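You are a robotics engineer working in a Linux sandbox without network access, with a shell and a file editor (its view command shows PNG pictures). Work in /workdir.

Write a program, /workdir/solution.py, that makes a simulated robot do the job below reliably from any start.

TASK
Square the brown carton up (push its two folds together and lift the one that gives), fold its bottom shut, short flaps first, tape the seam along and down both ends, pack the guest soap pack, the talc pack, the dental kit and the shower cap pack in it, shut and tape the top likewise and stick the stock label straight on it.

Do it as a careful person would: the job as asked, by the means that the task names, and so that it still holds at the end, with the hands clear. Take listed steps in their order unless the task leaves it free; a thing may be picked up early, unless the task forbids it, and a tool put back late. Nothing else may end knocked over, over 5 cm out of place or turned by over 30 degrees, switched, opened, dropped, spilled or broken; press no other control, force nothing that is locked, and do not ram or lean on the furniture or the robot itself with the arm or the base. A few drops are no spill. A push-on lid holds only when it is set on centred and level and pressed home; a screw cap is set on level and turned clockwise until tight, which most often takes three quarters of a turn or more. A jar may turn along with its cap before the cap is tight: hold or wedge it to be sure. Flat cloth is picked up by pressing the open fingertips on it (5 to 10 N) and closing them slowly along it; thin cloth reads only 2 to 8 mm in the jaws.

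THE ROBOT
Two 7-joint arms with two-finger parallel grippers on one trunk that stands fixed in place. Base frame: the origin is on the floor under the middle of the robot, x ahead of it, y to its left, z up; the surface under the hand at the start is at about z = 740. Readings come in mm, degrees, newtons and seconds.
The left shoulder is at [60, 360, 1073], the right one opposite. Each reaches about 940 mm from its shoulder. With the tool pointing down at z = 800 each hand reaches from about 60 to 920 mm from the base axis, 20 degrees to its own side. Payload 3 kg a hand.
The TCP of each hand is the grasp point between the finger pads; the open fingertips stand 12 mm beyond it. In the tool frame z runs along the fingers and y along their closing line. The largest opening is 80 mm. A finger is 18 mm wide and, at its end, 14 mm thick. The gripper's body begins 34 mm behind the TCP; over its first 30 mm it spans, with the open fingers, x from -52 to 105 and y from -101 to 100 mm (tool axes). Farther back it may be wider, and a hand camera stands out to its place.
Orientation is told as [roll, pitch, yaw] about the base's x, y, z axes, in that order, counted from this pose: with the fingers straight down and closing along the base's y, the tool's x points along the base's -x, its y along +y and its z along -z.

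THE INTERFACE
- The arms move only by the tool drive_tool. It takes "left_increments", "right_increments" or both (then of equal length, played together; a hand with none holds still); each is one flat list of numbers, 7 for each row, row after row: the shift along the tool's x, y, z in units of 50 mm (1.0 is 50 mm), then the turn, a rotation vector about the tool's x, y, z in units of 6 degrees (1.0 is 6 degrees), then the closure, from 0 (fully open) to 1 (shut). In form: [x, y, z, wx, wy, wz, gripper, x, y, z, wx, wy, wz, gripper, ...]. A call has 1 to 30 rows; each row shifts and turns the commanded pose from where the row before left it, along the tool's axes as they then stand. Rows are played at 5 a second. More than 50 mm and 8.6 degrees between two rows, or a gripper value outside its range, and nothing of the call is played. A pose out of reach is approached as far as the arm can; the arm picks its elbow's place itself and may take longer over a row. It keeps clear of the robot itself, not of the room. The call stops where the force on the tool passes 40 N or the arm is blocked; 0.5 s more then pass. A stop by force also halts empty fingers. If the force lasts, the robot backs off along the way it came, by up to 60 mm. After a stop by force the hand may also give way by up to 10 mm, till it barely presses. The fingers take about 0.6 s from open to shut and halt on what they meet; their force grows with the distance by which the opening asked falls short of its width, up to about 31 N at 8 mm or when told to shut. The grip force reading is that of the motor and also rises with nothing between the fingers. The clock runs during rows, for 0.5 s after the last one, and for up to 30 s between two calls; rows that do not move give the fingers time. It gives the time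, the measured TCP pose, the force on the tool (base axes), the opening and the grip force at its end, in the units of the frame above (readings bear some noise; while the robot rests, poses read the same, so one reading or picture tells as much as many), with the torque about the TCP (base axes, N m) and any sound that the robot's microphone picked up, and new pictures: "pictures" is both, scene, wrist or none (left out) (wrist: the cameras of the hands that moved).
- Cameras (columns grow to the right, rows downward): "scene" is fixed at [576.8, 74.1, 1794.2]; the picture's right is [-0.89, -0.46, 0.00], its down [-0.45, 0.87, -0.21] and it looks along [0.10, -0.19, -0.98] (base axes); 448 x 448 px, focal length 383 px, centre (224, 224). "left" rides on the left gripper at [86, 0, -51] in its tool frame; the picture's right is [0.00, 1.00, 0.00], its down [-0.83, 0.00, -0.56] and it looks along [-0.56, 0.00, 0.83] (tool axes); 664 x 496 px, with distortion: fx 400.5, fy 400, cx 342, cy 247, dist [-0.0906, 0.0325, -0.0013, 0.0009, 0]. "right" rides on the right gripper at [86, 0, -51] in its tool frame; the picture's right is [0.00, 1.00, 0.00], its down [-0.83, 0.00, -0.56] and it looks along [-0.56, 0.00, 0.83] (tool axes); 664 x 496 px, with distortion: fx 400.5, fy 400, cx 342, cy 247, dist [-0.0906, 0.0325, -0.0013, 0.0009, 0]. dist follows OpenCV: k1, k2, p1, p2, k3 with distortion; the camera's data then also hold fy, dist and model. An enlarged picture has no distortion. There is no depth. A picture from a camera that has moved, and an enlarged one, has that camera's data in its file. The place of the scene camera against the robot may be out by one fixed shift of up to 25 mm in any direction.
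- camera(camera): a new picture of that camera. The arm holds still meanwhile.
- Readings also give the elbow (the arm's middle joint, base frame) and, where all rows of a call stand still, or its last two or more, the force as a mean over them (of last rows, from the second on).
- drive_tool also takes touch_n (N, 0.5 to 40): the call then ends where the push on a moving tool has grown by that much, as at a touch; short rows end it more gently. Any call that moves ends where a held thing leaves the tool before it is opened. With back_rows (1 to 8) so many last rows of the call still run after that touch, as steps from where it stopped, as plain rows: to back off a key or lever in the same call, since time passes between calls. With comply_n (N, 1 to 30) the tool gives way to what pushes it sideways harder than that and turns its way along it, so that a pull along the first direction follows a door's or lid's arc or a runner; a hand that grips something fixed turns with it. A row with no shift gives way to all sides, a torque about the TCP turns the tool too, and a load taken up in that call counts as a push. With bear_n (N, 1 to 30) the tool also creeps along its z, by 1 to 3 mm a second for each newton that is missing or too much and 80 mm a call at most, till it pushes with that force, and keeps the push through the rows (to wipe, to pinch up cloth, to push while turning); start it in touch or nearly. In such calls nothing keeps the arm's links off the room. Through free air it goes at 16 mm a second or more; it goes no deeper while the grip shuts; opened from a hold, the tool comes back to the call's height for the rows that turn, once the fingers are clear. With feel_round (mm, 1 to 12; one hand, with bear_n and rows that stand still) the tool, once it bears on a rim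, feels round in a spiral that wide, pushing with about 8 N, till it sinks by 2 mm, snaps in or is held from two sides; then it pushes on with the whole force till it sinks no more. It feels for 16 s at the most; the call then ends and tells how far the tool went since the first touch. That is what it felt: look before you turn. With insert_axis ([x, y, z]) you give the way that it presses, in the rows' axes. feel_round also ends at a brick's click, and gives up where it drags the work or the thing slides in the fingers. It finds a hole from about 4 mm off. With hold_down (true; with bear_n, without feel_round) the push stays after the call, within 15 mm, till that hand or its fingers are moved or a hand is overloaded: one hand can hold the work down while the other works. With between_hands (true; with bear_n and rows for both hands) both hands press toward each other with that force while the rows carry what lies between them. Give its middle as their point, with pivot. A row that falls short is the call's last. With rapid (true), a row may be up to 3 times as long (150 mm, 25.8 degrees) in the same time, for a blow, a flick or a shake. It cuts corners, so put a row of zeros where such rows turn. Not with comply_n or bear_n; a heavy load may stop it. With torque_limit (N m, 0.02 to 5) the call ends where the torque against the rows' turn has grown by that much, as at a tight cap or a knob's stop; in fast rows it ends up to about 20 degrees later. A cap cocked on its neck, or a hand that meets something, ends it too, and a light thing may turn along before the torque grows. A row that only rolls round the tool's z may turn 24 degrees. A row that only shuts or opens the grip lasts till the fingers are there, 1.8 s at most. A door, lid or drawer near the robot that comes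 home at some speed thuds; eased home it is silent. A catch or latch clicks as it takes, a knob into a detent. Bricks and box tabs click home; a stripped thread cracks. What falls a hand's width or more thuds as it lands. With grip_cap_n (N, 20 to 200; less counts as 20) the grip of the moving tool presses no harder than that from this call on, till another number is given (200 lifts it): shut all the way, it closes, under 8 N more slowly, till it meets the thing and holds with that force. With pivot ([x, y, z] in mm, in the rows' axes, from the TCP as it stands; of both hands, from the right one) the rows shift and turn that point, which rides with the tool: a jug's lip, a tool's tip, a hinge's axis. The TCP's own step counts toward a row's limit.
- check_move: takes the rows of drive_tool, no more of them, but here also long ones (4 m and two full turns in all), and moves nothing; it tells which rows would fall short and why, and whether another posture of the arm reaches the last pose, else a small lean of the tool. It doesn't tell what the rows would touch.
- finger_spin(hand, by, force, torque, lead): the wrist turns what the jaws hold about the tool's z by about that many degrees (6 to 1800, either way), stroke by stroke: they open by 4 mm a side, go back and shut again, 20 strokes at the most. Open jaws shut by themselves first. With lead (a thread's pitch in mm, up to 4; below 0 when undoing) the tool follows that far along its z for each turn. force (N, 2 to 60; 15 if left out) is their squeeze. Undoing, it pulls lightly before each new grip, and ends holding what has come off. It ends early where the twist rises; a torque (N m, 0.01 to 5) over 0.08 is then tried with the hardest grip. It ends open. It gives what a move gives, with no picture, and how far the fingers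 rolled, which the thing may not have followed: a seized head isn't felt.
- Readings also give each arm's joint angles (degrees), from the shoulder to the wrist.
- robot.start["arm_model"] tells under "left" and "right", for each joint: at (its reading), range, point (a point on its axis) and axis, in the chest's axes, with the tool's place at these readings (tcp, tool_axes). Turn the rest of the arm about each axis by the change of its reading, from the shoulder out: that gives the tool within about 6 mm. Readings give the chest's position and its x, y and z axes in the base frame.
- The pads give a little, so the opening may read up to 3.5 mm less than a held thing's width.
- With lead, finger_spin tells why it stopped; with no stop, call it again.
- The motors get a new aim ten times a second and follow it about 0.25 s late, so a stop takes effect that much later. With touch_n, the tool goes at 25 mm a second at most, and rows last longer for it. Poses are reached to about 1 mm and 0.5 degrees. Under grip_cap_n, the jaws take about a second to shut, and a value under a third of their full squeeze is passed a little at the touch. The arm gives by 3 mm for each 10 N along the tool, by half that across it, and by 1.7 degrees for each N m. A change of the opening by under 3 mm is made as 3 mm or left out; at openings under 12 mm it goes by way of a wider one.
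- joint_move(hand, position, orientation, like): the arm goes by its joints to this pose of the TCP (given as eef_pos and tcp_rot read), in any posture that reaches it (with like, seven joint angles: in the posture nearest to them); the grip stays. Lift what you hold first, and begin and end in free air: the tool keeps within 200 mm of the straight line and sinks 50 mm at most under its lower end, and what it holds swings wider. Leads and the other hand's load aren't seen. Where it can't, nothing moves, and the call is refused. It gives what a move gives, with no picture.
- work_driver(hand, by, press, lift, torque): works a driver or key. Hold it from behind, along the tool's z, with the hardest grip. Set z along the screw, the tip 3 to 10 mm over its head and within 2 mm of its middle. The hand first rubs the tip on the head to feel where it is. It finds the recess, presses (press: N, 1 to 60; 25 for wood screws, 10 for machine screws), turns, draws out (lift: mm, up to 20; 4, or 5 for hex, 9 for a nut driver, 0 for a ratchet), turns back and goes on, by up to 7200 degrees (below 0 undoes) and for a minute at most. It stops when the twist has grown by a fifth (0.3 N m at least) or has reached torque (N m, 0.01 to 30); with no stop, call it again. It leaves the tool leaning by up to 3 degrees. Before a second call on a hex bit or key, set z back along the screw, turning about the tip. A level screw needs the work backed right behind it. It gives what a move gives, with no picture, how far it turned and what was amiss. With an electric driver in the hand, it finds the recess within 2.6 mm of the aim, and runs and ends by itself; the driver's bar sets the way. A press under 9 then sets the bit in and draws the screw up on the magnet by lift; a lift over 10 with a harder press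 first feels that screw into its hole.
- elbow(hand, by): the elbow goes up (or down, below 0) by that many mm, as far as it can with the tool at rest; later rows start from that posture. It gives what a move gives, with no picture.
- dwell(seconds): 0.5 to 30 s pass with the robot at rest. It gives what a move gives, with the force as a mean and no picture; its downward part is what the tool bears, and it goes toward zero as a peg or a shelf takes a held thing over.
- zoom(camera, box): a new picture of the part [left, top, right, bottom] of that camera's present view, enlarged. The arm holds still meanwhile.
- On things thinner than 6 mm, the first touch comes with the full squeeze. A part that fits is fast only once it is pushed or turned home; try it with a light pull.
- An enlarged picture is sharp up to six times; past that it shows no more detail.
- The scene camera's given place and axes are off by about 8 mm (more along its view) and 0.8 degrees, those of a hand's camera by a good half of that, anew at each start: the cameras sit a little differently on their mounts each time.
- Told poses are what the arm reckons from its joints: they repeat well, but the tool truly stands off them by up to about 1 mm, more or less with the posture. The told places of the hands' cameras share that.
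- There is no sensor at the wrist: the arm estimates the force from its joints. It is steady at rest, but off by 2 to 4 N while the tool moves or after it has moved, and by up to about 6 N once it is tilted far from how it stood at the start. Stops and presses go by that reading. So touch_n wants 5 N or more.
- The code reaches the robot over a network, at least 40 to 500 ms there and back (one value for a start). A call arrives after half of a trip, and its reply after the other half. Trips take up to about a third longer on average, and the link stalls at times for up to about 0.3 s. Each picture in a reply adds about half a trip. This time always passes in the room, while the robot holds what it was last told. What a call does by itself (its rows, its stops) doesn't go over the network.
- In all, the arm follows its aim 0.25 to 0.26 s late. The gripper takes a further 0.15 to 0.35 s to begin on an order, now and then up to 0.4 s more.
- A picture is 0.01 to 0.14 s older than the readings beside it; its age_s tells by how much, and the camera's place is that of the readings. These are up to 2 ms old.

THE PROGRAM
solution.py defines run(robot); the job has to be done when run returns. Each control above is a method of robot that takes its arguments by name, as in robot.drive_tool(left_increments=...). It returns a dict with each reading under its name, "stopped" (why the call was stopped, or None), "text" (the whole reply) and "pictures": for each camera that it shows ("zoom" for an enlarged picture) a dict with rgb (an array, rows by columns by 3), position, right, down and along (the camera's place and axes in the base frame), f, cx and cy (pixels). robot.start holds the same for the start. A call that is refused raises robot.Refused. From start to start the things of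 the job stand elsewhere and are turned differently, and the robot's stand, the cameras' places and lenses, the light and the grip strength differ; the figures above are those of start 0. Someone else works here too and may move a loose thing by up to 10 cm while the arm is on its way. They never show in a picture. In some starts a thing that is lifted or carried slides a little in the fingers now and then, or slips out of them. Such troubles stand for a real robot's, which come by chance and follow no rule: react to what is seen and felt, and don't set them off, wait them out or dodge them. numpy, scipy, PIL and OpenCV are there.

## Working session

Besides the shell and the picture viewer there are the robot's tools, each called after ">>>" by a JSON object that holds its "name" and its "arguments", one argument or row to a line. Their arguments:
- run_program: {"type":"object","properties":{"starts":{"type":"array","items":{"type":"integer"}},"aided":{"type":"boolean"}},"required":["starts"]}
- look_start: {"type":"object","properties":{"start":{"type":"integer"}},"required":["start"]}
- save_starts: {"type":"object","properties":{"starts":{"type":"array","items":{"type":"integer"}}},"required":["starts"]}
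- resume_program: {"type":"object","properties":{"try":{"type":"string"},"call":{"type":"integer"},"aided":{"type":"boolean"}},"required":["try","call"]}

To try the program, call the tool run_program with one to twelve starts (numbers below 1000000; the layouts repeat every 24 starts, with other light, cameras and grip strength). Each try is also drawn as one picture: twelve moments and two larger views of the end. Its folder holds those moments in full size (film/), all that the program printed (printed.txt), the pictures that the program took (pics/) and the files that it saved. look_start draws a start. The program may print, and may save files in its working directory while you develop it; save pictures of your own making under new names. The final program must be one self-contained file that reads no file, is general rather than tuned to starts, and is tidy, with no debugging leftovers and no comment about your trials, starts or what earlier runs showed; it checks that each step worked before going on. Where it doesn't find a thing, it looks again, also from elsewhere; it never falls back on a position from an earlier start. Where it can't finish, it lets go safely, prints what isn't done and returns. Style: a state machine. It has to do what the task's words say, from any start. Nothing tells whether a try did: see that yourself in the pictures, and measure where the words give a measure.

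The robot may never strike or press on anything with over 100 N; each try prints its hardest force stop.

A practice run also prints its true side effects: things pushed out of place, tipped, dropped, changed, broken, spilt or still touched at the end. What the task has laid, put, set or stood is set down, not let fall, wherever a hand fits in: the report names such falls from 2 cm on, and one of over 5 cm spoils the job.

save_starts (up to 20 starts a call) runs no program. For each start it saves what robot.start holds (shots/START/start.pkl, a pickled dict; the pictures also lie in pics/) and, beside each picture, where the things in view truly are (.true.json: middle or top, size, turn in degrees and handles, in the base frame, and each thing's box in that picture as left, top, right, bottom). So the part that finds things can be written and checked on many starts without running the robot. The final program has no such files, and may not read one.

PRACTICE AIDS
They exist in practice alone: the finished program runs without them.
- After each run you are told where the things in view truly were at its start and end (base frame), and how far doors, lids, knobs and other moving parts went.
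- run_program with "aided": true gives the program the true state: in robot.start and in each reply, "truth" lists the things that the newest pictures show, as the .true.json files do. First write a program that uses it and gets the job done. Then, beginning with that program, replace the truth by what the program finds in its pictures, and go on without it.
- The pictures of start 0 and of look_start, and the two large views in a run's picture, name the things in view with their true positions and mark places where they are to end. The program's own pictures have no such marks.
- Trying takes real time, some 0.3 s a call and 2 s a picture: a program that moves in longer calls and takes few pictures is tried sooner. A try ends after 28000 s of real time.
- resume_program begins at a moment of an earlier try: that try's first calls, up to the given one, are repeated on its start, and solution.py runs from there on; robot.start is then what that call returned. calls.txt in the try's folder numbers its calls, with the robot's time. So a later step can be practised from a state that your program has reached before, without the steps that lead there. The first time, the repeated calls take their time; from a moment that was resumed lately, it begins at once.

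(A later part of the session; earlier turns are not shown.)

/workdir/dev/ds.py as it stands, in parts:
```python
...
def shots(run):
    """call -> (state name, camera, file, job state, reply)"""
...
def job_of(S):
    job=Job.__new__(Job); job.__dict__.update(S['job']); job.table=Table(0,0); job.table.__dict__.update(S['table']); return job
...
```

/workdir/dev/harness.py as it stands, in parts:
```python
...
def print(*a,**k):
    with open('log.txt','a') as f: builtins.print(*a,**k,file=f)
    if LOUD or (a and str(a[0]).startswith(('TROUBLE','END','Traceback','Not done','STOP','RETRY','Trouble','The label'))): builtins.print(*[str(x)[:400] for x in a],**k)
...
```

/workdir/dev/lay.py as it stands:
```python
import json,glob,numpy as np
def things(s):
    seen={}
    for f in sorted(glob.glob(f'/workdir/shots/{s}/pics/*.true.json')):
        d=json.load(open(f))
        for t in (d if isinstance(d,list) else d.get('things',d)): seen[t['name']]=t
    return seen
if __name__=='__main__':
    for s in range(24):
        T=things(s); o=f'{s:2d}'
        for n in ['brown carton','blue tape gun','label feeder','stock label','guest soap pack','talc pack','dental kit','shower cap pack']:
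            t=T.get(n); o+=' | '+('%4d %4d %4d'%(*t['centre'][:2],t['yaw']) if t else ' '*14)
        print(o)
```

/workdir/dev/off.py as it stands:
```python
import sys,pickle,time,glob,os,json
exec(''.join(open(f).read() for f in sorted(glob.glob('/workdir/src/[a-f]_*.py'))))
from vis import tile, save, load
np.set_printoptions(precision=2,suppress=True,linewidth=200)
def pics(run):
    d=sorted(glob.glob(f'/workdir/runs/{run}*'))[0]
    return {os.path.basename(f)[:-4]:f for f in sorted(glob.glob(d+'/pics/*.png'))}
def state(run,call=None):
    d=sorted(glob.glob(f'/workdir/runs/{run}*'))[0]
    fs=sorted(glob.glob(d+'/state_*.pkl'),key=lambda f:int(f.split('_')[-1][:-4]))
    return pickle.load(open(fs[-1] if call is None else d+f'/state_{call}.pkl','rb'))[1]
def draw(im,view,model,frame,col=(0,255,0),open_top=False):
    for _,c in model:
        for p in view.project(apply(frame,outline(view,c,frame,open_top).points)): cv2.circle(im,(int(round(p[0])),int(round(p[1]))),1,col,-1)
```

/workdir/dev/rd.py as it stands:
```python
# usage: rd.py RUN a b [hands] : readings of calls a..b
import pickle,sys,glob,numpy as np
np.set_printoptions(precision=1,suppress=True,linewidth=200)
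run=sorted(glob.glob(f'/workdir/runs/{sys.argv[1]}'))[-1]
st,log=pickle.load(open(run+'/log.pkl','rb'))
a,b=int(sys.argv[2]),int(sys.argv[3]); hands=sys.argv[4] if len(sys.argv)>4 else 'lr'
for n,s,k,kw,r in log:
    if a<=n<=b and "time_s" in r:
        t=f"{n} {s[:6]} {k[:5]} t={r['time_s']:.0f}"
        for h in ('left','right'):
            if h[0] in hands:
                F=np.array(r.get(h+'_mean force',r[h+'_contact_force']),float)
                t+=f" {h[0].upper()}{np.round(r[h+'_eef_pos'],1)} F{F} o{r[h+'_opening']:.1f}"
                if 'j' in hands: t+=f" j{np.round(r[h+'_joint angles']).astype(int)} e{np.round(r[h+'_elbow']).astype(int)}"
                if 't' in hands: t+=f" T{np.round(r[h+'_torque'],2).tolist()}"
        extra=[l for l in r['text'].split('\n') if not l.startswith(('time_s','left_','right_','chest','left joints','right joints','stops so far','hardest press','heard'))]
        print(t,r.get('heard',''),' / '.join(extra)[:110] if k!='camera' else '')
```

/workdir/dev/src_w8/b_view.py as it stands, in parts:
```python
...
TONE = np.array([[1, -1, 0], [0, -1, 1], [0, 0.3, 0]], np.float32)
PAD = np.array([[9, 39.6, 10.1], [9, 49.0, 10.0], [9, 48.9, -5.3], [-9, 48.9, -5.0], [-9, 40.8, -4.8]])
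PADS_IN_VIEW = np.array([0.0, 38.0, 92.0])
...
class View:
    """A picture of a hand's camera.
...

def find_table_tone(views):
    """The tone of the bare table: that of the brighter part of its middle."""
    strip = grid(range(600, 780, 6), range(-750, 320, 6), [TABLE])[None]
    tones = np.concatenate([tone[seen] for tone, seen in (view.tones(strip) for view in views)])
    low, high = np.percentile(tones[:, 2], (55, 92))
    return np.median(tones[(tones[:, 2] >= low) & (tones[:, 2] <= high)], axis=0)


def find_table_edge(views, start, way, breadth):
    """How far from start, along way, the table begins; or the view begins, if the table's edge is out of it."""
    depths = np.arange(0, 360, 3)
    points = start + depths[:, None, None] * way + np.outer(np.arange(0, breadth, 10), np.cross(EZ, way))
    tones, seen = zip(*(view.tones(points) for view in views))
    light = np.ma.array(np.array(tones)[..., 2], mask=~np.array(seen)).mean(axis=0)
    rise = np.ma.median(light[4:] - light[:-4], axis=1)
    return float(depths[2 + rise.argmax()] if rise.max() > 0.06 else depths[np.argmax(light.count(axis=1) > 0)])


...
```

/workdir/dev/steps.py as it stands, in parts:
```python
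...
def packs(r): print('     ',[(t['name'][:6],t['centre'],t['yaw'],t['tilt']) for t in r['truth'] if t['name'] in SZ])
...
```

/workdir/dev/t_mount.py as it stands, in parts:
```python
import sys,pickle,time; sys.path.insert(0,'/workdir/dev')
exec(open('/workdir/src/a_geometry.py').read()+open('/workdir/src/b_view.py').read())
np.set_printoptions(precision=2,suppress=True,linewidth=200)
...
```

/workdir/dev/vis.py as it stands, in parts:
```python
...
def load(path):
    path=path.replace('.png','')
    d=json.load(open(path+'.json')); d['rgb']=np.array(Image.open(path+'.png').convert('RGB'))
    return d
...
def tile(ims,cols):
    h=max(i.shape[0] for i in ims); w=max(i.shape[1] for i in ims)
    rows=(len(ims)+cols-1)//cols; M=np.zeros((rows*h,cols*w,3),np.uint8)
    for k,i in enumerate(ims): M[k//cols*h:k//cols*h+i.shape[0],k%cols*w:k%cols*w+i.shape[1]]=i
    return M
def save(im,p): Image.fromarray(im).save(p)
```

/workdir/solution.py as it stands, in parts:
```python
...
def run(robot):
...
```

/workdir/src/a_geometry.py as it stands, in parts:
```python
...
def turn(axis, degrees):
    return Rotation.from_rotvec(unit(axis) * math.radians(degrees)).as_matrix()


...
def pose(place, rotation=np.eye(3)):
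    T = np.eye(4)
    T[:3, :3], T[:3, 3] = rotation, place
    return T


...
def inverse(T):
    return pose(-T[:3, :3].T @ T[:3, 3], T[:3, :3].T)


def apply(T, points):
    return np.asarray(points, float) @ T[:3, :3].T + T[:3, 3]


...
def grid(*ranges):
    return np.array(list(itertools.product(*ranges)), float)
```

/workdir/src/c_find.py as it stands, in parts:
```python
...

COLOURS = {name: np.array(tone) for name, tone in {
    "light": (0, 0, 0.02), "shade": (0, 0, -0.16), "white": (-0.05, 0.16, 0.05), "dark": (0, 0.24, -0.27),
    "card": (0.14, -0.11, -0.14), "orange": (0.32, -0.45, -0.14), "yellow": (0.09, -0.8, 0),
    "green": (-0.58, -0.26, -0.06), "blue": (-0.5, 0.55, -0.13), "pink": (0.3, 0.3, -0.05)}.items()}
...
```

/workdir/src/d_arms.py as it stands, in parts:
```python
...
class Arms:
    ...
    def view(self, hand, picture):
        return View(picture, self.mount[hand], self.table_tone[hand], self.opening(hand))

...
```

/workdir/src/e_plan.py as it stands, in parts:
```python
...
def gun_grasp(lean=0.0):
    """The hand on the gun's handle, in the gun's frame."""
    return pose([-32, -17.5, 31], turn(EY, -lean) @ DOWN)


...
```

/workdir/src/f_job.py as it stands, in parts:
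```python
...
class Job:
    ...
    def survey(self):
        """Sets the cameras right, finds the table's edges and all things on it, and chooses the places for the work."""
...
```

View /workdir/dev/m1.png

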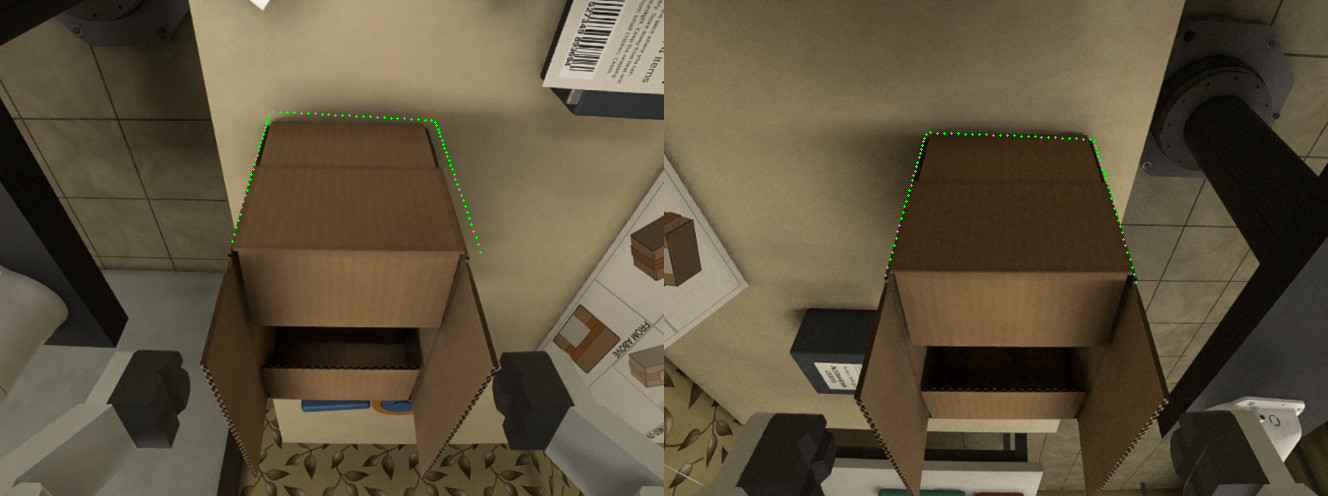

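```bash
cd /workdir && python3 - <<'EOF'
p='src/b_view.py'; s=open(p).read()
a=s.index('def find_table_tone'); b=s.index('def find_table_edge')
s=s[:a]+'''def find_table_tone(views):
    """The tone of the bare table where it is well lit: its hue is the commonest there, but for the carton's."""
    strip = grid(range(600, 780, 10), range(-800, 400, 10), [TABLE])[None]
    tones = np.concatenate([tone[seen] for tone, seen in (view.tones(strip) for view in views)])

    def like(hue):
        return np.linalg.norm(tones[:, :2] - hue, axis=1) < 0.05

    bare = tones[like(max(tones[::5, :2], key=lambda hue: like(hue).sum() - like(hue - COLOURS["card"][:2]).sum()))]
    return np.median(bare[bare[:, 2] >= np.median(bare[:, 2])], axis=0)


'''+s[b:]
c=open('src/c_find.py').read()
a=c.index('COLOURS = '); b=c.index('PACKS = ')
col=c[a:b]; c=c[:a]+c[b:]
s=s.replace('PAD = np.array',col+'PAD = np.array',1)
open(p,'w').write(s); open('src/c_find.py','w').write(c)
EOF
cd dev; cat > tsv.py <<'EOF'
from ds import *
from lay import things
class Rep:
    Refused=RuntimeError
    def __init__(s,run):
        d=f'/workdir/runs/{run}'; s.start,log=pickle.load(open(d+'/log.pkl','rb')); s.P=shots(run); s.log={n:r for n,_,k,kw,r in log}; s.n=0
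    def drive_tool(s,**kw): s.n+=1; return s.log[s.n]
    def camera(s,camera): s.n+=1; return {'pictures':{camera:load(s.P[s.n][2])}}
def one(run):
    R=Rep(run); job=Job(R); t=time.process_time(); job.survey(); T=things(int(run.split('start')[1])); tb=job.table; old=R.P[2][3]['arms']
    o=f'{run} '+' '.join(f"{h[0]}{(job.arms.table_tone[h]-old['table_tone'][h]).round(2)}" for h in HANDS)+f' f{tb.front:.0f}'
    for n,f in [('brown carton',job.carton),('stock label',tb.feeder)]+[(n,p[0]) for n,p in tb.packs.items()]: o+=f" {(f[:2,3]-T[n]['centre'][:2]).round().astype(int)}"
    return o+f" mount {[job.arms.mount[h][:3,3].round().astype(int).tolist() for h in HANDS]} t={time.process_time()-t:.0f}"
if __name__=='__main__':
    from multiprocessing import Pool
    with Pool(2) as p:
        for o in p.imap(one,sys.argv[1:]): print(o,flush=True)
EOF
python3 tsv.py $(cd ../runs; ls -d 075_* 074_start8 071_start22)
```

```text
071_start22 l[-0.01  0.03  0.05] r[-0.02  0.04  0.06] f472 [ 6 -4] [ 5 -2] [ 1 -3] [ 3 -2] [ 4 -2] [ 3 -2] mount [[2, 2, 10], [0, -3, 4]] t=7
074_start8 l[-0.    0.01  0.02] r[-0.01  0.01  0.07] f517 [2 0] [3 1] [1 1] [2 1] [1 0] [2 0] mount [[3, -6, -2], [2, 0, -5]] t=7
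075_start0 l[-0.    0.01  0.02] r[-0.01  0.02  0.05] f517 [ 0 -1] [-1 -2] [-1 -3] [-2 -1] [-2 -2] [-2 -2] mount [[0, 2, 2], [-1, -6, 3]] t=7
075_start1 l[-0.    0.01  0.04] r[-0.13  0.09  0.06] f421 [2 6] [3 5] [1 4] [-4  8] [1 4] [2 5] mount [[1, 5, 0], [2, -5, 11]] t=7
075_start10 l[-0.    0.    0.01] r[-0.01  0.01  0.03] f517 [-5  1] [0 3] [-2  2] [-2  1] [-2  1] [-2  1] mount [[-2, -1, 1], [0, 1, -10]] t=7
075_start13 l[-0.    0.01  0.02] r[-0.02  0.03  0.07] f421 [4 2] [3 3] [1 2] [0 1] [1 2] [1 3] mount [[0, 5, 6], [-2, -5, -7]] t=7
075_start16 l[ 0. -0. -0.] r[ 0. -0.  0.] f322 [0 1] [0 0] [-1  0] [-1  1] [-2  1] [0 0] mount [[3, -1, 8], [6, 3, -9]] t=7
075_start18 l[-0.    0.01  0.02] r[-0.01  0.01  0.05] f568 [0 3] [3 4] [2 4] [2 4] [1 2] [1 3] mount [[-2, 5, 1], [-3, -2, -10]] t=6
075_start2 l[0. 0. 0.] r[-0.    0.02  0.01] f418 [0 1] [2 0] [ 1 -1] [ 0 -1] [1 0] [-1  0] mount [[-1, 1, -4], [0, -4, -7]] t=7
075_start20 l[-0.    0.    0.05] r[-0.02  0.03  0.06] f418 [-4 -5] [-1 -1] [-2 -2] [-2 -2] [-1 -1] [-1 -1] mount [[0, -2, -2], [5, 5, 0]] t=7multiprocessing.pool.RemoteTraceback: 
"""
Traceback (most recent call last):
  File "/workdir/dev/tsv.py", line 10, in one
    R=Rep(run); job=Job(R); t=time.process_time(); job.survey(); T=things(int(run.split('start')[1])); tb=job.table; old=R.P[2][3]['arms']
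                                                   ~~~~~~~~~~^^
  File "<string>", line 973, in survey
  File "<string>", line 963, in find
  File "<string>", line 947, in search
  File "<string>", line 529, in travel
  File "<string>", line 473, in at
KeyError: 'left_tcp_rot'
"""

The above exception was the direct cause of the following exception:

Traceback (most recent call last):
  File "/workdir/dev/tsv.py", line 17, in <module>
    for o in p.imap(one,sys.argv[1:]): print(o,flush=True)
             ~~~~~~^^^^^^^^^^^^^^^^^^
KeyError: 'left_tcp_rot'
```

```bash
cd /workdir && python3 - <<'EOF'
p='src/b_view.py'; s=open(p).read()
s=s.replace("strip = grid(range(600, 780, 10), range(-800, 400, 10), [TABLE])[None]","strip = grid(range(600, 780, 10), range(-750, 320, 10), [TABLE])[None]")
s=s.replace("axis=1) < 0.05\n\n    bare","axis=1) < 0.08\n\n    bare")
s=s.replace("    return np.median(bare[bare[:, 2] >= np.median(bare[:, 2])], axis=0)\n","    low, high = np.percentile(bare[:, 2], (35, 85))\n    return np.median(bare[(bare[:, 2] >= low) & (bare[:, 2] <= high)], axis=0)\n")
open(p,'w').write(s)
EOF
cd dev; for s in 0 1 2 4 10 13 16 18 20 21; do head -c 45 ../runs/075_start$s/log.txt | cut -c15-; echo -n ' '; done; echo; python3 tsv.py $(cd ../runs; ls -d 075_* 074_start8 071_start22) 2>&1 | tail -14
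```

```text
front 517.0 left 441.0 Q [ 657.
 front 421.0 left 459.0 Q [ 541.
 front 418.0 left 345.0 Q [ 548.
 front 373.0 left 399.0 Q [ 493.
 front 517.0 left 399.0 Q [ 657.
 front 421.0 left 447.0 Q [ 531.
 front 322.0 left 444.0 Q [ 452.
 front 568.0 left 402.0 Q [ 688.
 front 418.0 left 492.0 Q [ 528.
 front 520.0 left 348.0 Q [ 660.
 
  File "<string>", line 530, in travel
  File "<string>", line 474, in at
KeyError: 'left_tcp_rot'
"""

The above exception was the direct cause of the following exception:

Traceback (most recent call last):
  File "/workdir/dev/tsv.py", line 17, in <module>
    for o in p.imap(one,sys.argv[1:]): print(o,flush=True)
             ~~~~~~^^^^^^^^^^^^^^^^^^
KeyError: 'left_tcp_rot'
```

```bash
cd /workdir/dev && python3 - <<'EOF'
s=open('tsv.py').read()
s=s.replace("def one(run):\n","""SC=[]
def search(self,kind,finder,views,*hands):
    *found,score=finder(views); SC.append(round(score*100)); return found
Job.search=search
def one(run):
    SC.clear()
""").replace("""f" mount {[job.arms.mount[h][:3,3].round().astype(int).tolist() for h in HANDS]} t={time.process_time()-t:.0f}\"""","f' {SC}'")
open('tsv.py','w').write(s)
EOF
python3 tsv.py $(cd ../runs; ls -d 075_* 074_start8 071_start22) 2>&1 | tail -14; sed -n 1,16p ../runs/075_start21/calls.txt | tr '\n' ';'
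```

```text
071_start22 l[-0.01  0.02  0.03] r[-0.01  0.03  0.02] f472 [ 6 -4] [ 5 -2] [ 1 -3] [ 3 -2] [ 4 -2] [ 3 -2] [53, 81, 65, 72, 71, 61, 75]
074_start8 l[-0.    0.    0.01] r[-0.01  0.01  0.05] f517 [2 0] [3 1] [1 1] [2 1] [1 0] [2 0] [63, 90, 78, 79, 85, 80, 88]
075_start0 l[-0.    0.    0.01] r[-0.01  0.01  0.02] f517 [0 0] [-1 -2] [-1 -3] [-2 -1] [-1 -2] [-2 -2] [58, 86, 72, 79, 86, 75, 86]
075_start1 l[-0.    0.    0.02] r[ 0.01 -0.01 -0.03] f421 [2 5] [3 5] [1 4] [-4  8] [1 4] [2 5] [47, 18, 65, 69, 76, 58, 80]
075_start10 l[-0.   -0.    0.01] r[-0.    0.    0.01] f517 [-5  1] [0 3] [-2  2] [-2  1] [-2  1] [-2  1] [47, 85, 67, 78, 78, 65, 77]
075_start13 l[-0.    0.    0.01] r[-0.02  0.02  0.05] f421 [3 2] [3 3] [1 2] [0 1] [1 2] [1 3] [60, 82, 77, 81, 78, 70, 87]
075_start16 l[ 0.   -0.   -0.01] r[ 0.   -0.   -0.01] f322 [0 1] [0 0] [-1  0] [-1  1] [-2  0] [0 0] [54, 88, 66, 73, 75, 64, 79]
075_start18 l[-0.  0.  0.] r[-0.    0.    0.02] f568 [0 4] [3 3] [2 4] [3 4] [1 2] [1 3] [53, 89, 80, 78, 79, 74, 82]
075_start2 l[ 0. -0. -0.] r[ 0. -0. -0.] f418 [0 1] [2 0] [ 0 -1] [ 0 -1] [1 0] [-1  0] [55, 91, 75, 77, 81, 78, 88]
075_start20 l[-0.    0.    0.02] r[-0.01  0.02  0.02] f418 [-4 -4] [-1 -1] [-2 -2] [-2 -2] [-1 -1] [-1 -1] [47, 81, 71, 83, 74, 71, 77]
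075_start21 l[-0.    0.    0.01] r[-0.    0.01  0.03] f520 [ 1 -2] [ 8 -5] [ 2 -3] [ 3 -3] [ 2 -3] [ 2 -3] [45, 59, 68, 76, 76, 70, 77]
075_start4 l[ 0.   -0.01 -0.01] r[ 0. -0. -0.] f373 [ 1 -1] [ 3 -3] [1 0] [1 2] [1 1] [2 0] [58, 86, 76, 80, 79, 78, 84]
1 1.8 s drive_tool;2 2.0 s camera;3 2.2 s camera;4 5.6 s drive_tool;5 5.7 s camera;6 6.0 s camera;7 16.6 s drive_tool;8 16.8 s camera;9 18.5 s drive_tool;10 20.8 s drive_tool;11 22.9 s drive_tool;12 25.8 s drive_tool;13 26.6 s drive_tool;14 28.9 s drive_tool;15 30.5 s drive_tool;16 32.0 s drive_tool;
```

```bash
cd /workdir && python3 - <<'EOF'
p='src/b_view.py'; s=open(p).read()
a=s.index('    def like(hue)'); b=s.index('    low, high = np.percentile(bare')
s=s[:a]+'''    def like(hue, within=0.05):
        return np.linalg.norm(tones[:, :2] - hue, axis=1) < within

    hue = max(tones[::5, :2], key=lambda hue: like(hue).sum() - 4 * like(hue - COLOURS["card"][:2]).sum())
    bare = tones[like(hue, 0.09)]
'''+s[b:]
s=s.replace("(35, 85))","(30, 80))")
open(p,'w').write(s)
EOF
cd dev; python3 tsv.py $(cd ../runs; ls -d 075_* 074_start8 071_start22) 2>&1 | tail -14; echo; grep -a -A3 -m1 'take_gun' ../runs/075_start16/log.txt | cut -c1-200; python3 rd.py 075_start16 135 152 lr | cut -c1-150; python3 rd.py 075_start13 181 195 lr | cut -c1-150
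```

```text
071_start22 l[-0.01  0.01  0.02] r[-0.01  0.02  0.01] f472 [ 6 -4] [ 5 -2] [ 1 -3] [ 3 -2] [ 4 -2] [ 3 -2] [53, 81, 65, 72, 71, 61, 75]
074_start8 l[-0.  0.  0.] r[-0.    0.01  0.04] f517 [2 0] [3 1] [1 1] [2 1] [1 0] [2 0] [63, 90, 78, 79, 85, 80, 88]
075_start0 l[ 0. -0.  0.] r[-0.    0.01  0.02] f517 [0 0] [-1 -2] [-1 -3] [-2 -1] [-1 -2] [-2 -2] [58, 86, 72, 79, 86, 75, 86]
075_start1 l[-0.    0.    0.02] r[-0.12  0.08  0.02] f421 [3 6] [3 5] [1 4] [-4  8] [1 4] [2 5] [47, 79, 65, 69, 76, 58, 80]
075_start10 l[-0. -0.  0.] r[-0.    0.    0.01] f517 [-5  1] [0 3] [-2  2] [-2  1] [-2  1] [-1  2] [47, 85, 67, 78, 78, 65, 77]
075_start13 l[-0.    0.    0.01] r[-0.01  0.02  0.04] f421 [3 2] [3 3] [1 2] [0 1] [1 2] [1 3] [60, 82, 77, 81, 78, 70, 87]
075_start16 l[ 0.   -0.   -0.02] r[ 0.01 -0.   -0.02] f322 [0 1] [0 0] [-1  0] [-1  1] [-2  0] [0 0] [54, 88, 66, 73, 75, 64, 79]
075_start18 l[-0. -0.  0.] r[-0.    0.    0.01] f568 [0 4] [3 3] [2 4] [3 4] [1 2] [1 3] [53, 89, 80, 78, 79, 74, 82]
075_start2 l[ 0.   -0.   -0.01] r[ 0. -0. -0.] f418 [0 1] [2 0] [ 1 -1] [ 0 -1] [1 0] [-1  0] [55, 91, 75, 77, 81, 78, 88]
075_start20 l[ 0.   -0.    0.01] r[-0.01  0.01  0.02] f418 [-4 -4] [-1 -1] [-2 -2] [-2 -2] [-1 -1] [-1 -1] [47, 81, 71, 83, 74, 71, 77]
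075_start21 l[-0.  0.  0.] r[-0.    0.01  0.02] f520 [ 1 -2] [ 8 -5] [ 2 -3] [ 3 -3] [ 2 -3] [ 2 -3] [45, 59, 68, 76, 76, 70, 77]
075_start4 l[ 0.   -0.01 -0.01] r[ 0. -0. -0.] f373 [ 0 -1] [ 3 -3] [1 0] [1 2] [1 1] [2 0] [59, 86, 76, 80, 79, 78, 84]

[fold_long 96][take_gun 113]  gun [ 548. -589.] 9 s=0.80[tape 119] meet_wall=108.000 meet_wall=-120.000[put_gun_back 159][check_gun 164]  gun [ 549. -588.] 9 s=0.82[check_tape 167]  fits 0.60 0.60  C 
 shows=1.000[flip 170] between_hands=-0.955 between_hands=9.897[check_flip 179]  fits 0.63 0.63  C [ 567. -247.] -6 s=0.63 a=90 e=[-1.5  1.5] -1.1 W=89.7 B[. . . .] T[0 0 0 0] t90
 shows=0.000[splay 182][check_splay 186]  fits 0.58 0.58  C [ 567. -248.] -6 s=0.58 a=90 e=[-0.3  0.6] -0.4 W=89.7 B[. . . .] T[0 0 -36 -37] t90
 flap_edges=0.203[turn_carton 189][check_place 197]  fits 0.58 0.58  C [ 552. -250.] 1 s=0.58 a=90 e=[ 0.9 -1.6] 0.6 W=89.7 B[90 . . .] T[0 0 -36 -37] t90
135 tape drive t=340 L[ 458.6 -249.4  933.3] F[-0.1 -0.5 12.2] o38.0 R[ 652.6 -249.5 1108. ] F[ 2.8 -0.7 -5.3] o22.0  
136 tape drive t=341 L[ 458.6 -249.5  933.2] F[ 0.  -0.7 12. ] o38.0 R[ 652.5 -249.5 1104.2] F[ 2.4 -0.8 -4. ] o22.0  
137 tape drive t=343 L[ 458.7 -249.3  933.2] F[ 0.5 -0.8 11.9] o38.0 R[ 652.3 -249.1 1104. ] F[ 2.2 -1.   6.9] o22.0 rip 
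138 tape drive t=346 L[ 458.6 -249.3  933.2] F[ 0.5 -0.6 11.9] o38.0 R[ 579.9 -249.3 1103.9] F[4.1 0.3 7.9] o22.0 rip, rip 
139 tape drive t=350 L[ 568.9 -189.5  945.6] F[-1.2 -1.4  3.1] o80.2 R[ 579.4 -249.2 1103.9] F[ 3.  -0.6  6.6] o22.0  
140 tape drive t=352 L[ 567.8 -190.   936.2] F[-1.2 -1.6  2.5] o80.2 R[ 579.4 -249.2 1103.9] F[ 3.4 -0.8  7.9] o22.0  
141 tape drive t=353 L[ 567.7 -190.   933.9] F[-1.5 -1.5  3.8] o79.8 R[ 579.4 -249.2 1103.9] F[ 3.4 -0.8  7.9] o22.0  
142 tape drive t=354 L[ 567.9 -190.3  933.6] F[-1.2 -1.3  7.9] o80.2 R[ 579.4 -249.3 1103.9] F[ 3.5 -1.3  8. ] o22.0  
143 tape drive t=356 L[ 567.9 -190.3  933.6] F[-1.6 -0.5 11.5] o80.2 R[ 579.2 -249.3 1103.8] F[ 3.6 -1.4  7.8] o22.0  
144 tape drive t=357 L[ 567.9 -190.4  933.5] F[-2.  -0.4 13.4] o80.2 R[ 579.1 -249.3 1103.8] F[ 3.6 -1.4  7.8] o22.0  
145 tape drive t=358 L[ 567.9 -190.5  933.5] F[-2.3 -0.3 15.3] o80.2 R[ 579.1 -249.3 1103.8] F[ 3.6 -1.5  7.7] o22.0  
146 tape drive t=365 L[ 568.  -190.7  933.6] F[-1.9 -1.1 15.3] o80.2 R[ 372.1 -250.4 1086.5] F[ 2.9 -1.   3.3] o22.0 rip, rip, rip, rip 
147 tape drive t=370 L[ 568.1 -190.7  933.6] F[-2.4 -1.1 15.5] o80.2 R[ 284.  -251.  1018.8] F[ 2.2 -1.5 -4.8] o22.0  
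148 tape drive t=372 L[ 568.1 -190.7  933.6] F[-2.3 -1.3 15.4] o80.2 R[ 285.  -250.5 1019.2] F[ 2.4 -0.9 -4.8] o22.0  
149 tape drive t=373 L[ 568.1 -190.8  933.6] F[-2.1 -1.5 15.4] o80.2 R[ 293.4 -250.8 1019.4] F[ 0.8 -0.7 -4.6] o22.0 rip 
150 tape drive t=375 L[ 568.4 -190.8  933.6] F[-1.5 -2.  15.3] o80.2 R[ 294.5 -250.6 1019. ] F[-1.2 -0.6 -4.8] o22.0 rip 
151 tape drive t=376 L[ 568.7 -190.7  933.5] F[-0.6 -2.4 14.9] o80.2 R[ 295.8 -250.8 1018.8] F[-2.9 -1.3 -3.2] o22.0  
152 tape drive t=377 L[ 569.6 -190.2  933.6] F[ 0.8 -2.3 14.6] o80.2 R[ 297.9 -250.7 1019.7] F[-4.2 -1.3 -3.2] o22.0  
181 tape drive t=397 L[ 484.3 -208.   934. ] F[ 1.1 -0.6 12. ] o37.4 R[ 744.8 -187.5 1046.5] F[-1.8 -0.6 -5. ] o22.0  
182 tape drive t=399 L[ 484.3 -208.   934. ] F[ 0.8 -0.3 12.3] o37.4 R[ 738.4 -187.7 1045.3] F[-1.6 -1.2 -6. ] o22.0  
183 tape drive t=400 L[ 484.3 -208.   934. ] F[ 0.8 -0.5 12.3] o37.4 R[ 730.2 -188.5 1045.3] F[-3.3  0.5 -4.4] o22.0  
184 tape drive t=402 L[ 484.3 -208.   934. ] F[ 0.8 -0.5 12.3] o37.4 R[ 728.  -189.4 1045.7] F[-2.2 -1.  -5.9] o22.0  
185 tape drive t=403 L[ 484.3 -208.   934. ] F[ 0.6 -0.4 12.4] o37.4 R[ 726.8 -189.1 1045. ] F[-0.  -1.3 -5.1] o22.0  
186 tape drive t=404 L[ 483.8 -208.   934. ] F[-0.3 -0.  12.6] o37.4 R[ 724.5 -189.  1045.2] F[ 2.9 -0.7 -5.1] o22.0  
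187 tape drive t=405 L[ 484.  -208.2  933.9] F[-0.7  0.1 12.6] o37.4 R[ 723.1 -189.4 1045.4] F[ 3.3 -0.3 -4.6] o22.0 rip 
188 tape drive t=406 L[ 483.9 -208.3  933.9] F[-0.9  0.4 12.8] o37.4 R[ 721.2 -189.6 1045.8] F[ 2.3 -1.4 -3.6] o22.3  
189 tape drive t=408 L[ 483.8 -208.3  933.9] F[-0.8  0.5 12.9] o37.4 R[ 719.2 -189.8 1045.2] F[ 3.7 -1.3 -3.1] o22.3  
190 tape drive t=409 L[ 483.7 -208.3  933.9] F[-0.6  1.5 12.4] o37.4 R[ 717.4 -189.7 1045.2] F[ 3.7 -2.2 -5.5] o22.3  
191 tape drive t=410 L[ 483.5 -208.3  933.9] F[-1.   1.8 12.5] o37.4 R[ 715.5 -190.3 1046. ] F[ 2.5 -3.  -5.8] o22.6  
192 tape drive t=411 L[ 483.6 -208.2  933.9] F[-0.7  1.8 12.4] o37.4 R[ 713.5 -190.4 1045.8] F[ 4.2 -2.3 -4.2] o22.6  
193 tape drive t=412 L[ 483.7 -208.2  933.9] F[-0.5  1.7 12.4] o37.4 R[ 711.8 -190.9 1045.2] F[ 2.8 -1.4 -5.7] o22.9  
194 tape drive t=413 L[ 483.1 -208.   933.7] F[-1.4  2.1 12.5] o37.4 R[ 709.7 -190.3 1045.6] F[ 3.2 -2.4 -6.2] o23.2  
195 tape drive t=415 L[ 483.2 -208.1  933.6] F[-1.1  1.9 12.4] o37.4 R[ 707.8 -190.9 1045.5] F[ 2.5  0.7 -5.8] o23.2  
```

```bash
cd /workdir/dev && cat > mw.py <<'EOF'
from ds import *
for run in sys.argv[1:]:
    d=f'/workdir/runs/{run}'; st,log=pickle.load(open(d+'/log.pkl','rb'))
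    for f in sorted(glob.glob(d+'/state_*.pkl'),key=lambda f:int(f.split('_')[-1][:-4])):
        name,S=pickle.load(open(f,'rb'))
        if name!='tape': continue
        job=job_of(S); n0=S['n']; seq={1:[],-1:[]}
        for n,s,k,kw,r in log:
            if n<=n0: continue
            if s!='tape': break
            T=pose(r['right_eef_pos'],Rotation.from_euler('xyz',r['right_tcp_rot'],degrees=True).as_matrix()@DOWN)
            G=inverse(job.carton)@T@inverse(job.grip); p=apply(G,ROLLER); pitch=math.degrees(math.asin(-G[2,0]))
            F=[np.array(r.get(h+'_mean force',r[h+'_contact_force']))@job.carton[:3,0] for h in HANDS]
            if p[2]<job.rim-15 and 95<abs(p[0])<136.5 and (pitch>85 and p[2]<job.rim-40 or pitch<36 and p[2]>job.rim-25): e=int(np.sign(p[0])); seq[e].append((abs(p[0]),-e*F[0],e*F[1],r.get('heard','')))
        for e in (1,-1):
            q=seq[e]
            if e==-1 and len(q)>1 and q[1][0]>131: q=q[1:]
            if q: print(run[4:],'bt'[not job.bottom_up],e,' '.join(f"{x:.0f}:{l-q[0][1]:.1f}/{r-q[0][2]:.0f}{'r' if 'rip' in h else ''}{'S' if 'snap' in h else ''}" for x,l,r,h in q[1:]))
EOF
python3 mw.py 075_start{0,2,4,13,16,18,21}
```

```text
start0 b 1 129:0.2/4 128:0.7/5 127:1.3/6r 125:1.8/5 123:1.6/6 122:1.4/6 119:1.3/7 118:1.6/6 116:2.0/7 114:1.9/8 113:2.2/8
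start0 b -1 127:-0.0/-1 125:0.0/-1 125:0.6/2r 124:1.7/3 123:2.5/4
start0 t 1 127:0.1/2 127:0.2/5 126:0.4/6r 125:0.4/6 122:0.7/6 122:0.8/5 119:0.8/6 117:0.9/6 115:1.0/7 113:1.6/7 113:2.3/7
start0 t -1 126:-0.0/0 125:0.1/1 125:0.3/4r 125:1.0/5r 124:2.7/7
start2 b 1 126:-0.0/-2 124:0.1/-0 123:0.1/1 122:0.8/4 122:1.1/4 122:1.4/5r 121:2.1/6
start2 b -1 129:0.6/2r 127:1.4/5 126:2.3/7
start4 b 1 126:0.0/-1 124:0.0/0 123:0.6/3 123:1.2/4r 122:1.9/5 121:2.7/6
start4 b -1 128:0.1/1 128:0.5/1r 126:1.7/4 125:2.6/5r
start4 t 1 126:-0.0/-0 125:0.0/1 125:-0.0/3 125:0.1/5r 124:0.6/6 123:1.8/8 122:2.3/8
start4 t -1 128:0.1/1 128:0.9/4r 127:2.6/6r
start13 b 1 126:0.0/-2 124:0.0/-1 123:0.2/2 123:1.1/4 121:1.5/5r 120:1.6/4 118:1.5/5 117:1.3/5 115:1.7/4 113:1.4/6 111:1.2/4 109:2.0/5 108:1.7/4
start16 b 1 126:-0.0/2 124:-0.1/1 124:0.0/3 124:0.4/4 123:1.0/5r 123:1.1/7 121:1.7/7 119:1.7/7 118:1.7/7 116:2.1/7
start16 b -1 126:0.1/2r 126:0.8/4r 125:1.7/5 124:3.1/7
start16 t 1 126:0.0/-1 125:0.1/1 125:0.1/2 124:0.2/4r 124:0.3/5 123:0.2/6 122:0.4/6 120:0.3/6 118:0.4/6 116:0.5/5 114:0.7/6 112:0.7/7 110:0.7/6
start16 t 1 126:-0.1/1 126:-0.1/2 126:0.0/4r 125:0.0/6 124:0.1/8 122:0.1/8 120:0.1/7 119:0.2/7 117:0.1/7 115:0.2/7 114:0.2/7 112:0.4/7 111:0.4/8
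start16 t 1 127:0.0/0 126:0.0/1 125:0.1/3 125:0.2/4r 124:0.2/6 123:0.2/7 121:0.2/6 120:0.3/7 118:0.3/7 116:0.3/6 114:0.3/6 112:0.4/6 111:0.4/7
start16 t 1 126:0.0/1 125:-0.1/1 125:0.1/3 125:0.0/4r 124:0.1/6 123:0.2/6 121:0.2/6 119:0.2/7 117:0.2/6 116:0.3/6 114:0.3/6 112:0.5/6 110:0.4/6
start16 t 1 126:-0.1/1 126:0.0/1 125:0.0/3 125:0.1/5 124:0.2/6r 123:0.3/7 122:0.4/7 120:0.3/7 119:0.3/7 116:0.5/6 114:0.5/7 113:0.5/8 110:0.7/7
start16 t 1 126:-0.0/-1 126:-0.0/1 125:0.1/3r 124:0.2/4 123:0.4/4 122:0.7/5 121:1.1/6 120:1.7/6 117:1.9/6 115:1.9/6 114:2.1/6
start16 t -1 128:0.0/-0 126:-0.2/1 126:1.4/4r 125:3.1/5
start18 b 1 128:0.6/3 128:1.3/5 128:2.0/6r
start18 b -1 126:0.0/2 123:0.1/1 122:0.5/2r 121:1.4/4 120:3.2/6
start21 b 1 129:0.1/4 128:0.7/5r 128:1.4/5 127:2.1/6
start21 b -1 126:-0.0/1 125:0.0/1 123:0.0/1 122:0.7/3 121:1.9/5r 120:2.9/6
start21 t 1 129:0.1/4 129:0.3/4r 128:1.0/5 127:2.2/7
start21 t -1 126:-0.0/0 124:0.1/-0 122:0.1/-0 122:0.3/3 121:1.9/6r 120:3.7/8
```

```bash
cd /workdir/dev && python3 - <<'EOF'
import pickle,numpy as np
for run in ['075_start4','075_start21','075_start18','071_start22','075_start0']:
    st,log=pickle.load(open(f'/workdir/runs/{run}/log.pkl','rb')); o=''
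    for n,s,k,kw,r in log:
        if s in('pack','clear_space') and 'left_opening' in r and r['left_grip_force']>8 and 44<r['left_opening']<50.5:
            o+=f" {n}:{r['left_opening']}/{r['left_grip_force']:.0f}/{r.get('left_mean force',r['left_contact_force'])[2]:.0f}{r.get('heard','')}"
    print(run,o, [(n,s,r['heard']) for n,s,k,kw,r in log if r.get('heard') and not set(r['heard'].split(', '))<={'rip','snap'}])
EOF
grep -a -A12 'check_splay' ../runs/075_start2/log.txt | tail -n +4 | cut -c1-240 | head -9; grep -a -B1 -A3 'nothing to press' ../runs/075_start2/log.txt | cut -c1-260; python3 rd.py 075_start2 46 60 r | cut -c1-100
```

```text
075_start4  209:46.5/44/2 210:46.5/43/-0 211:46.5/44/0 212:46.5/44/-0 213:46.5/44/1 244:44.5/41/1crack 245:44.5/41/-0 246:44.5/41/2 247:44.5/41/2 248:44.5/41/4 [(244, 'pack', 'crack')]
075_start21  11:46.5/44/1 12:46.5/44/-0 13:46.5/43/-0 14:46.5/44/1 234:46.5/44/-1 235:46.5/44/-2 236:46.5/44/-0 237:46.5/44/-1 238:46.5/44/-1 267:44.5/41/1crack 268:44.5/41/-2 269:44.5/41/-0 270:44.5/40/-1 271:44.5/41/-2 272:44.5/41/2 [(267, 'pack', 'crack')]
075_start18  11:47.5/43/0 12:47.5/43/1 13:47.5/43/-1 14:47.5/43/1 218:46.6/44/1 219:46.6/44/-1 220:46.6/44/1 221:46.6/44/0 222:46.6/44/1 250:47.3/44/2 251:47.3/43/0 252:47.3/43/1 253:47.3/44/0 254:47.3/44/1 []
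071_start22  209:46.7/40/-0 210:46.7/40/-2 211:46.7/40/0 212:46.7/40/-2 213:46.7/40/-1 241:46.7/38/-3 242:46.7/38/-4 243:46.7/38/-0 244:46.7/38/-1 245:46.7/38/-1 246:46.7/38/1 []
075_start0  217:46.7/30/2 218:46.7/31/-1 219:46.7/31/0 220:46.7/31/0 221:46.7/30/-0 251:47.9/31/1 252:47.9/31/1 253:47.9/31/0 254:47.9/30/0 255:47.9/31/0 []
 flap_edges=0.097[pack 221]  pack talc [500. 140.] 104 (88, 48, 34) s=0.71Trouble in pack: the talc pack is not in the fingers
[recover 227][check_pack 233]  fits 0.54 0.54  C [ 573. -275.] 0 s=0.54 a=90 e=[ 0.4 -3.7] 1.2 W=89.1 B[90 90 . .] T[-36 -38 -36 -37] t90
 shows=0.000[pack 236]  pack talc [474.  54.] 106 (88, 48, 34) s=0.68  pack talc [473.  55.] 106 (88, 48, 34) s=0.72
    #246 L p=[ 576. -223.  865.] e=[0. 0. 0.] F=[ 1.5  0.2 -1.5] o=46.4 snap left hand out of reach, approached as far as the arm can: row 5 (row 5: the arm is stretched; short by 24.0 mm and 0.0 degrees)Trouble in pack: a hand cannot reach
[recover 246][check_pack 258]  fits 0.54 0.55  C [ 573. -275.] -0 s=0.54 a=90 e=[ 0.4 -3.7] 0.8 W=89.1 B[90 90 . .] T[-36 -38 -36 -37] t90
 shows=0.000[pack 261]  pack talc [473.  54.] 105 (88, 48, 34) s=0.72
    #269 L p=[ 577. -224.  854.] e=[0. 0. 0.] F=[ 1.  -0.8  1.4] o=46.4 snap left hand out of reach, approached as far as the arm can: row 5 (row 5: the arm is stretched; short by 12.0 mm and 0.0 degrees)Trouble in pack: a hand cannot reach
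[recover 269][check_pack 281]  fits 0.53 0.53  C [ 573. -275.] -0 s=0.53 a=90 e=[ 0.4 -3.7] 0.8 W=89.1 B[90 90 . .] T[-36 -38 -36 -37] t90
 shows=0.000[pack 284]  pack talc [472.  54.] 106 (88, 48, 34) s=0.71
[drag 38]  fits 0.57 0.57  C [ 551. -272.] -1 s=0.57 a=0 e=[-1.  -1.2] 0.2 W=2 B[0 0 . 0] T[0 -0 . 0] t0
[square 41] between_hands=21.973 between_hands=21.973 between_hands=27.643 between_hands=4.575[set_walls 50]Trouble in set_walls: there is nothing to press on
[recover 58][size_up 64]  fits 0.27 0.27 0.35 0.35 0.26 0.26 0.22 0.23 0.18 0.21 0.14 0.17 0.14 0.18 0.14 0.21  C [ 549. -263.] -2 s=0.35 a=12 e=[-3.   4.8] -1.5 W=17.6 B[0 0 . 0] T[0 -0 . 0] t0
[set_walls 69][size_up 81]  fits 0.14 0.23 0.13 0.23 0.13 0.21 0.22 0.23 0.19 0.19 0.23 0.23 0.27 0.27 0.45 0.45  C [ 555. -282.] 1 s=0.45 a=90  W=92 B[0 0 . 0] T[0 -0 . 0] 
[stand_up 84] between_hands=-1.981 between_hands=9.525[check_standing 91]  fits 0.52 0.52  C [ 553. -287.] -1 s=0.52 a=90 e=[-2.8 -3.7] -1.0 W=90.2 B[0 0 0 0] T[0 -0 . .] t90
46 square drive t=84 R[ 546.3 -539.5  756.2] F[  0.6 -28.5   1.5] o44.1  
47 square drive t=88 R[ 547.3 -516.1  837.3] F[-1.  -4.6  0.3] o44.1  
48 square drive t=91 R[ 548.  -447.8  894.2] F[ 0.4 -3.7 -1. ] o44.1  
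49 square drive t=95 R[ 547.4 -532.1  792.4] F[-0.1 -6.9  2.4] o44.1  
50 square drive t=96 R[ 546.9 -551.9  882.2] F[ 0.   0.2 -0.9] o44.1  
51 set_wa drive t=100 R[ 547.4 -512.2  874.7] F[ 0.8 -0.9  0.3] o80.0  
52 set_wa drive t=103 R[ 547.7 -487.2  784.2] F[ 0.5 -0.7  0.3] o80.0  
53 set_wa drive t=110 R[ 549.8 -361.2  905.2] F[-0.3 -0.7 -0.8] o80.0  
54 set_wa drive t=111 R[ 549.8 -361.3  905.2] F[-0.3 -0.7 -0.7] o80.0  
55 set_wa drive t=112 R[ 549.7 -361.3  905.2] F[-0.3 -0.7 -0.7] o80.0  
56 set_wa drive t=113 R[ 549.7 -361.4  900.5] F[0.3 1.5 0.6] o80.0  
57 set_wa drive t=115 R[ 549.7 -361.5  896.6] F[-0.3  0.7  0.4] o80.0  
58 set_wa drive t=116 R[ 549.4 -360.9  892.7] F[ 1.4  0.1 -0.2] o80.0  
59 recove drive t=117 R[ 549.4 -360.9  892.7] F[ 1.4  0.2 -0.2] o80.0  
60 recove drive t=118 R[ 549.1 -364.6  912.3] F[ 0.1  1.1 -0.9] o80.0  
```

```bash
cd /workdir/dev && cat > tgh.py <<'EOF'
from ds import *
UP=pose([0,0,0],turn(EX,90))
def in_hand(view,frame):
    model=[(c,apply(inverse(UP),p)) for c,p in GUN]
    f,s=fit([view],model,[frame@UP],9,9); return f@inverse(UP),s
ims=[]
for run in ('076_start1','076_start13'):
    P=shots(run); st,log=pickle.load(open(f'/workdir/runs/{run}/log.pkl','rb')); R={n:r for n,_,k,kw,r in log}
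    last=None
    for n,s,k,kw,r in log:
        if 'right_eef_pos' in r: last=r
        if k=='camera' and last and 15<last['right_opening']<30:
            S=P[n][3]; v=View(load(P[n][2]),S['arms']['mount']['right'],S['arms']['table_tone']['right'],22)
            T=pose(last['right_eef_pos'],Rotation.from_euler('xyz',last['right_tcp_rot'],degrees=True).as_matrix()@DOWN)@inverse(gun_grasp())
            f,sc=in_hand(v,T); D=inverse(T)@f
            print(run,n,D[:3,3].round(1),Rotation.from_matrix(D[:3,:3]).as_rotvec(degrees=True).round(1),'roller',(apply(D,ROLLER)-ROLLER).round(1),round(sc,2))
            if run=='076_start1' and len(ims)<10:
                im=load(P[n][2])['rgb'].copy(); draw(im,v,GUN,f); ims.append(im)
save(tile([ims[i] for i in (5,6,7)],3),'m1.png')
EOF
python3 tgh.py
```

```text
Traceback (most recent call last):
  File "/workdir/dev/tgh.py", line 8, in <module>
    P=shots(run); st,log=pickle.load(open(f'/workdir/runs/{run}/log.pkl','rb')); R={n:r for n,_,k,kw,r in log}
  File "/workdir/dev/ds.py", line 9, in shots
    k=max(k for k in calls if k<n) if s!='survey' else calls[1]
                                                       ~~~~~^^^
IndexError: list index out of range
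```

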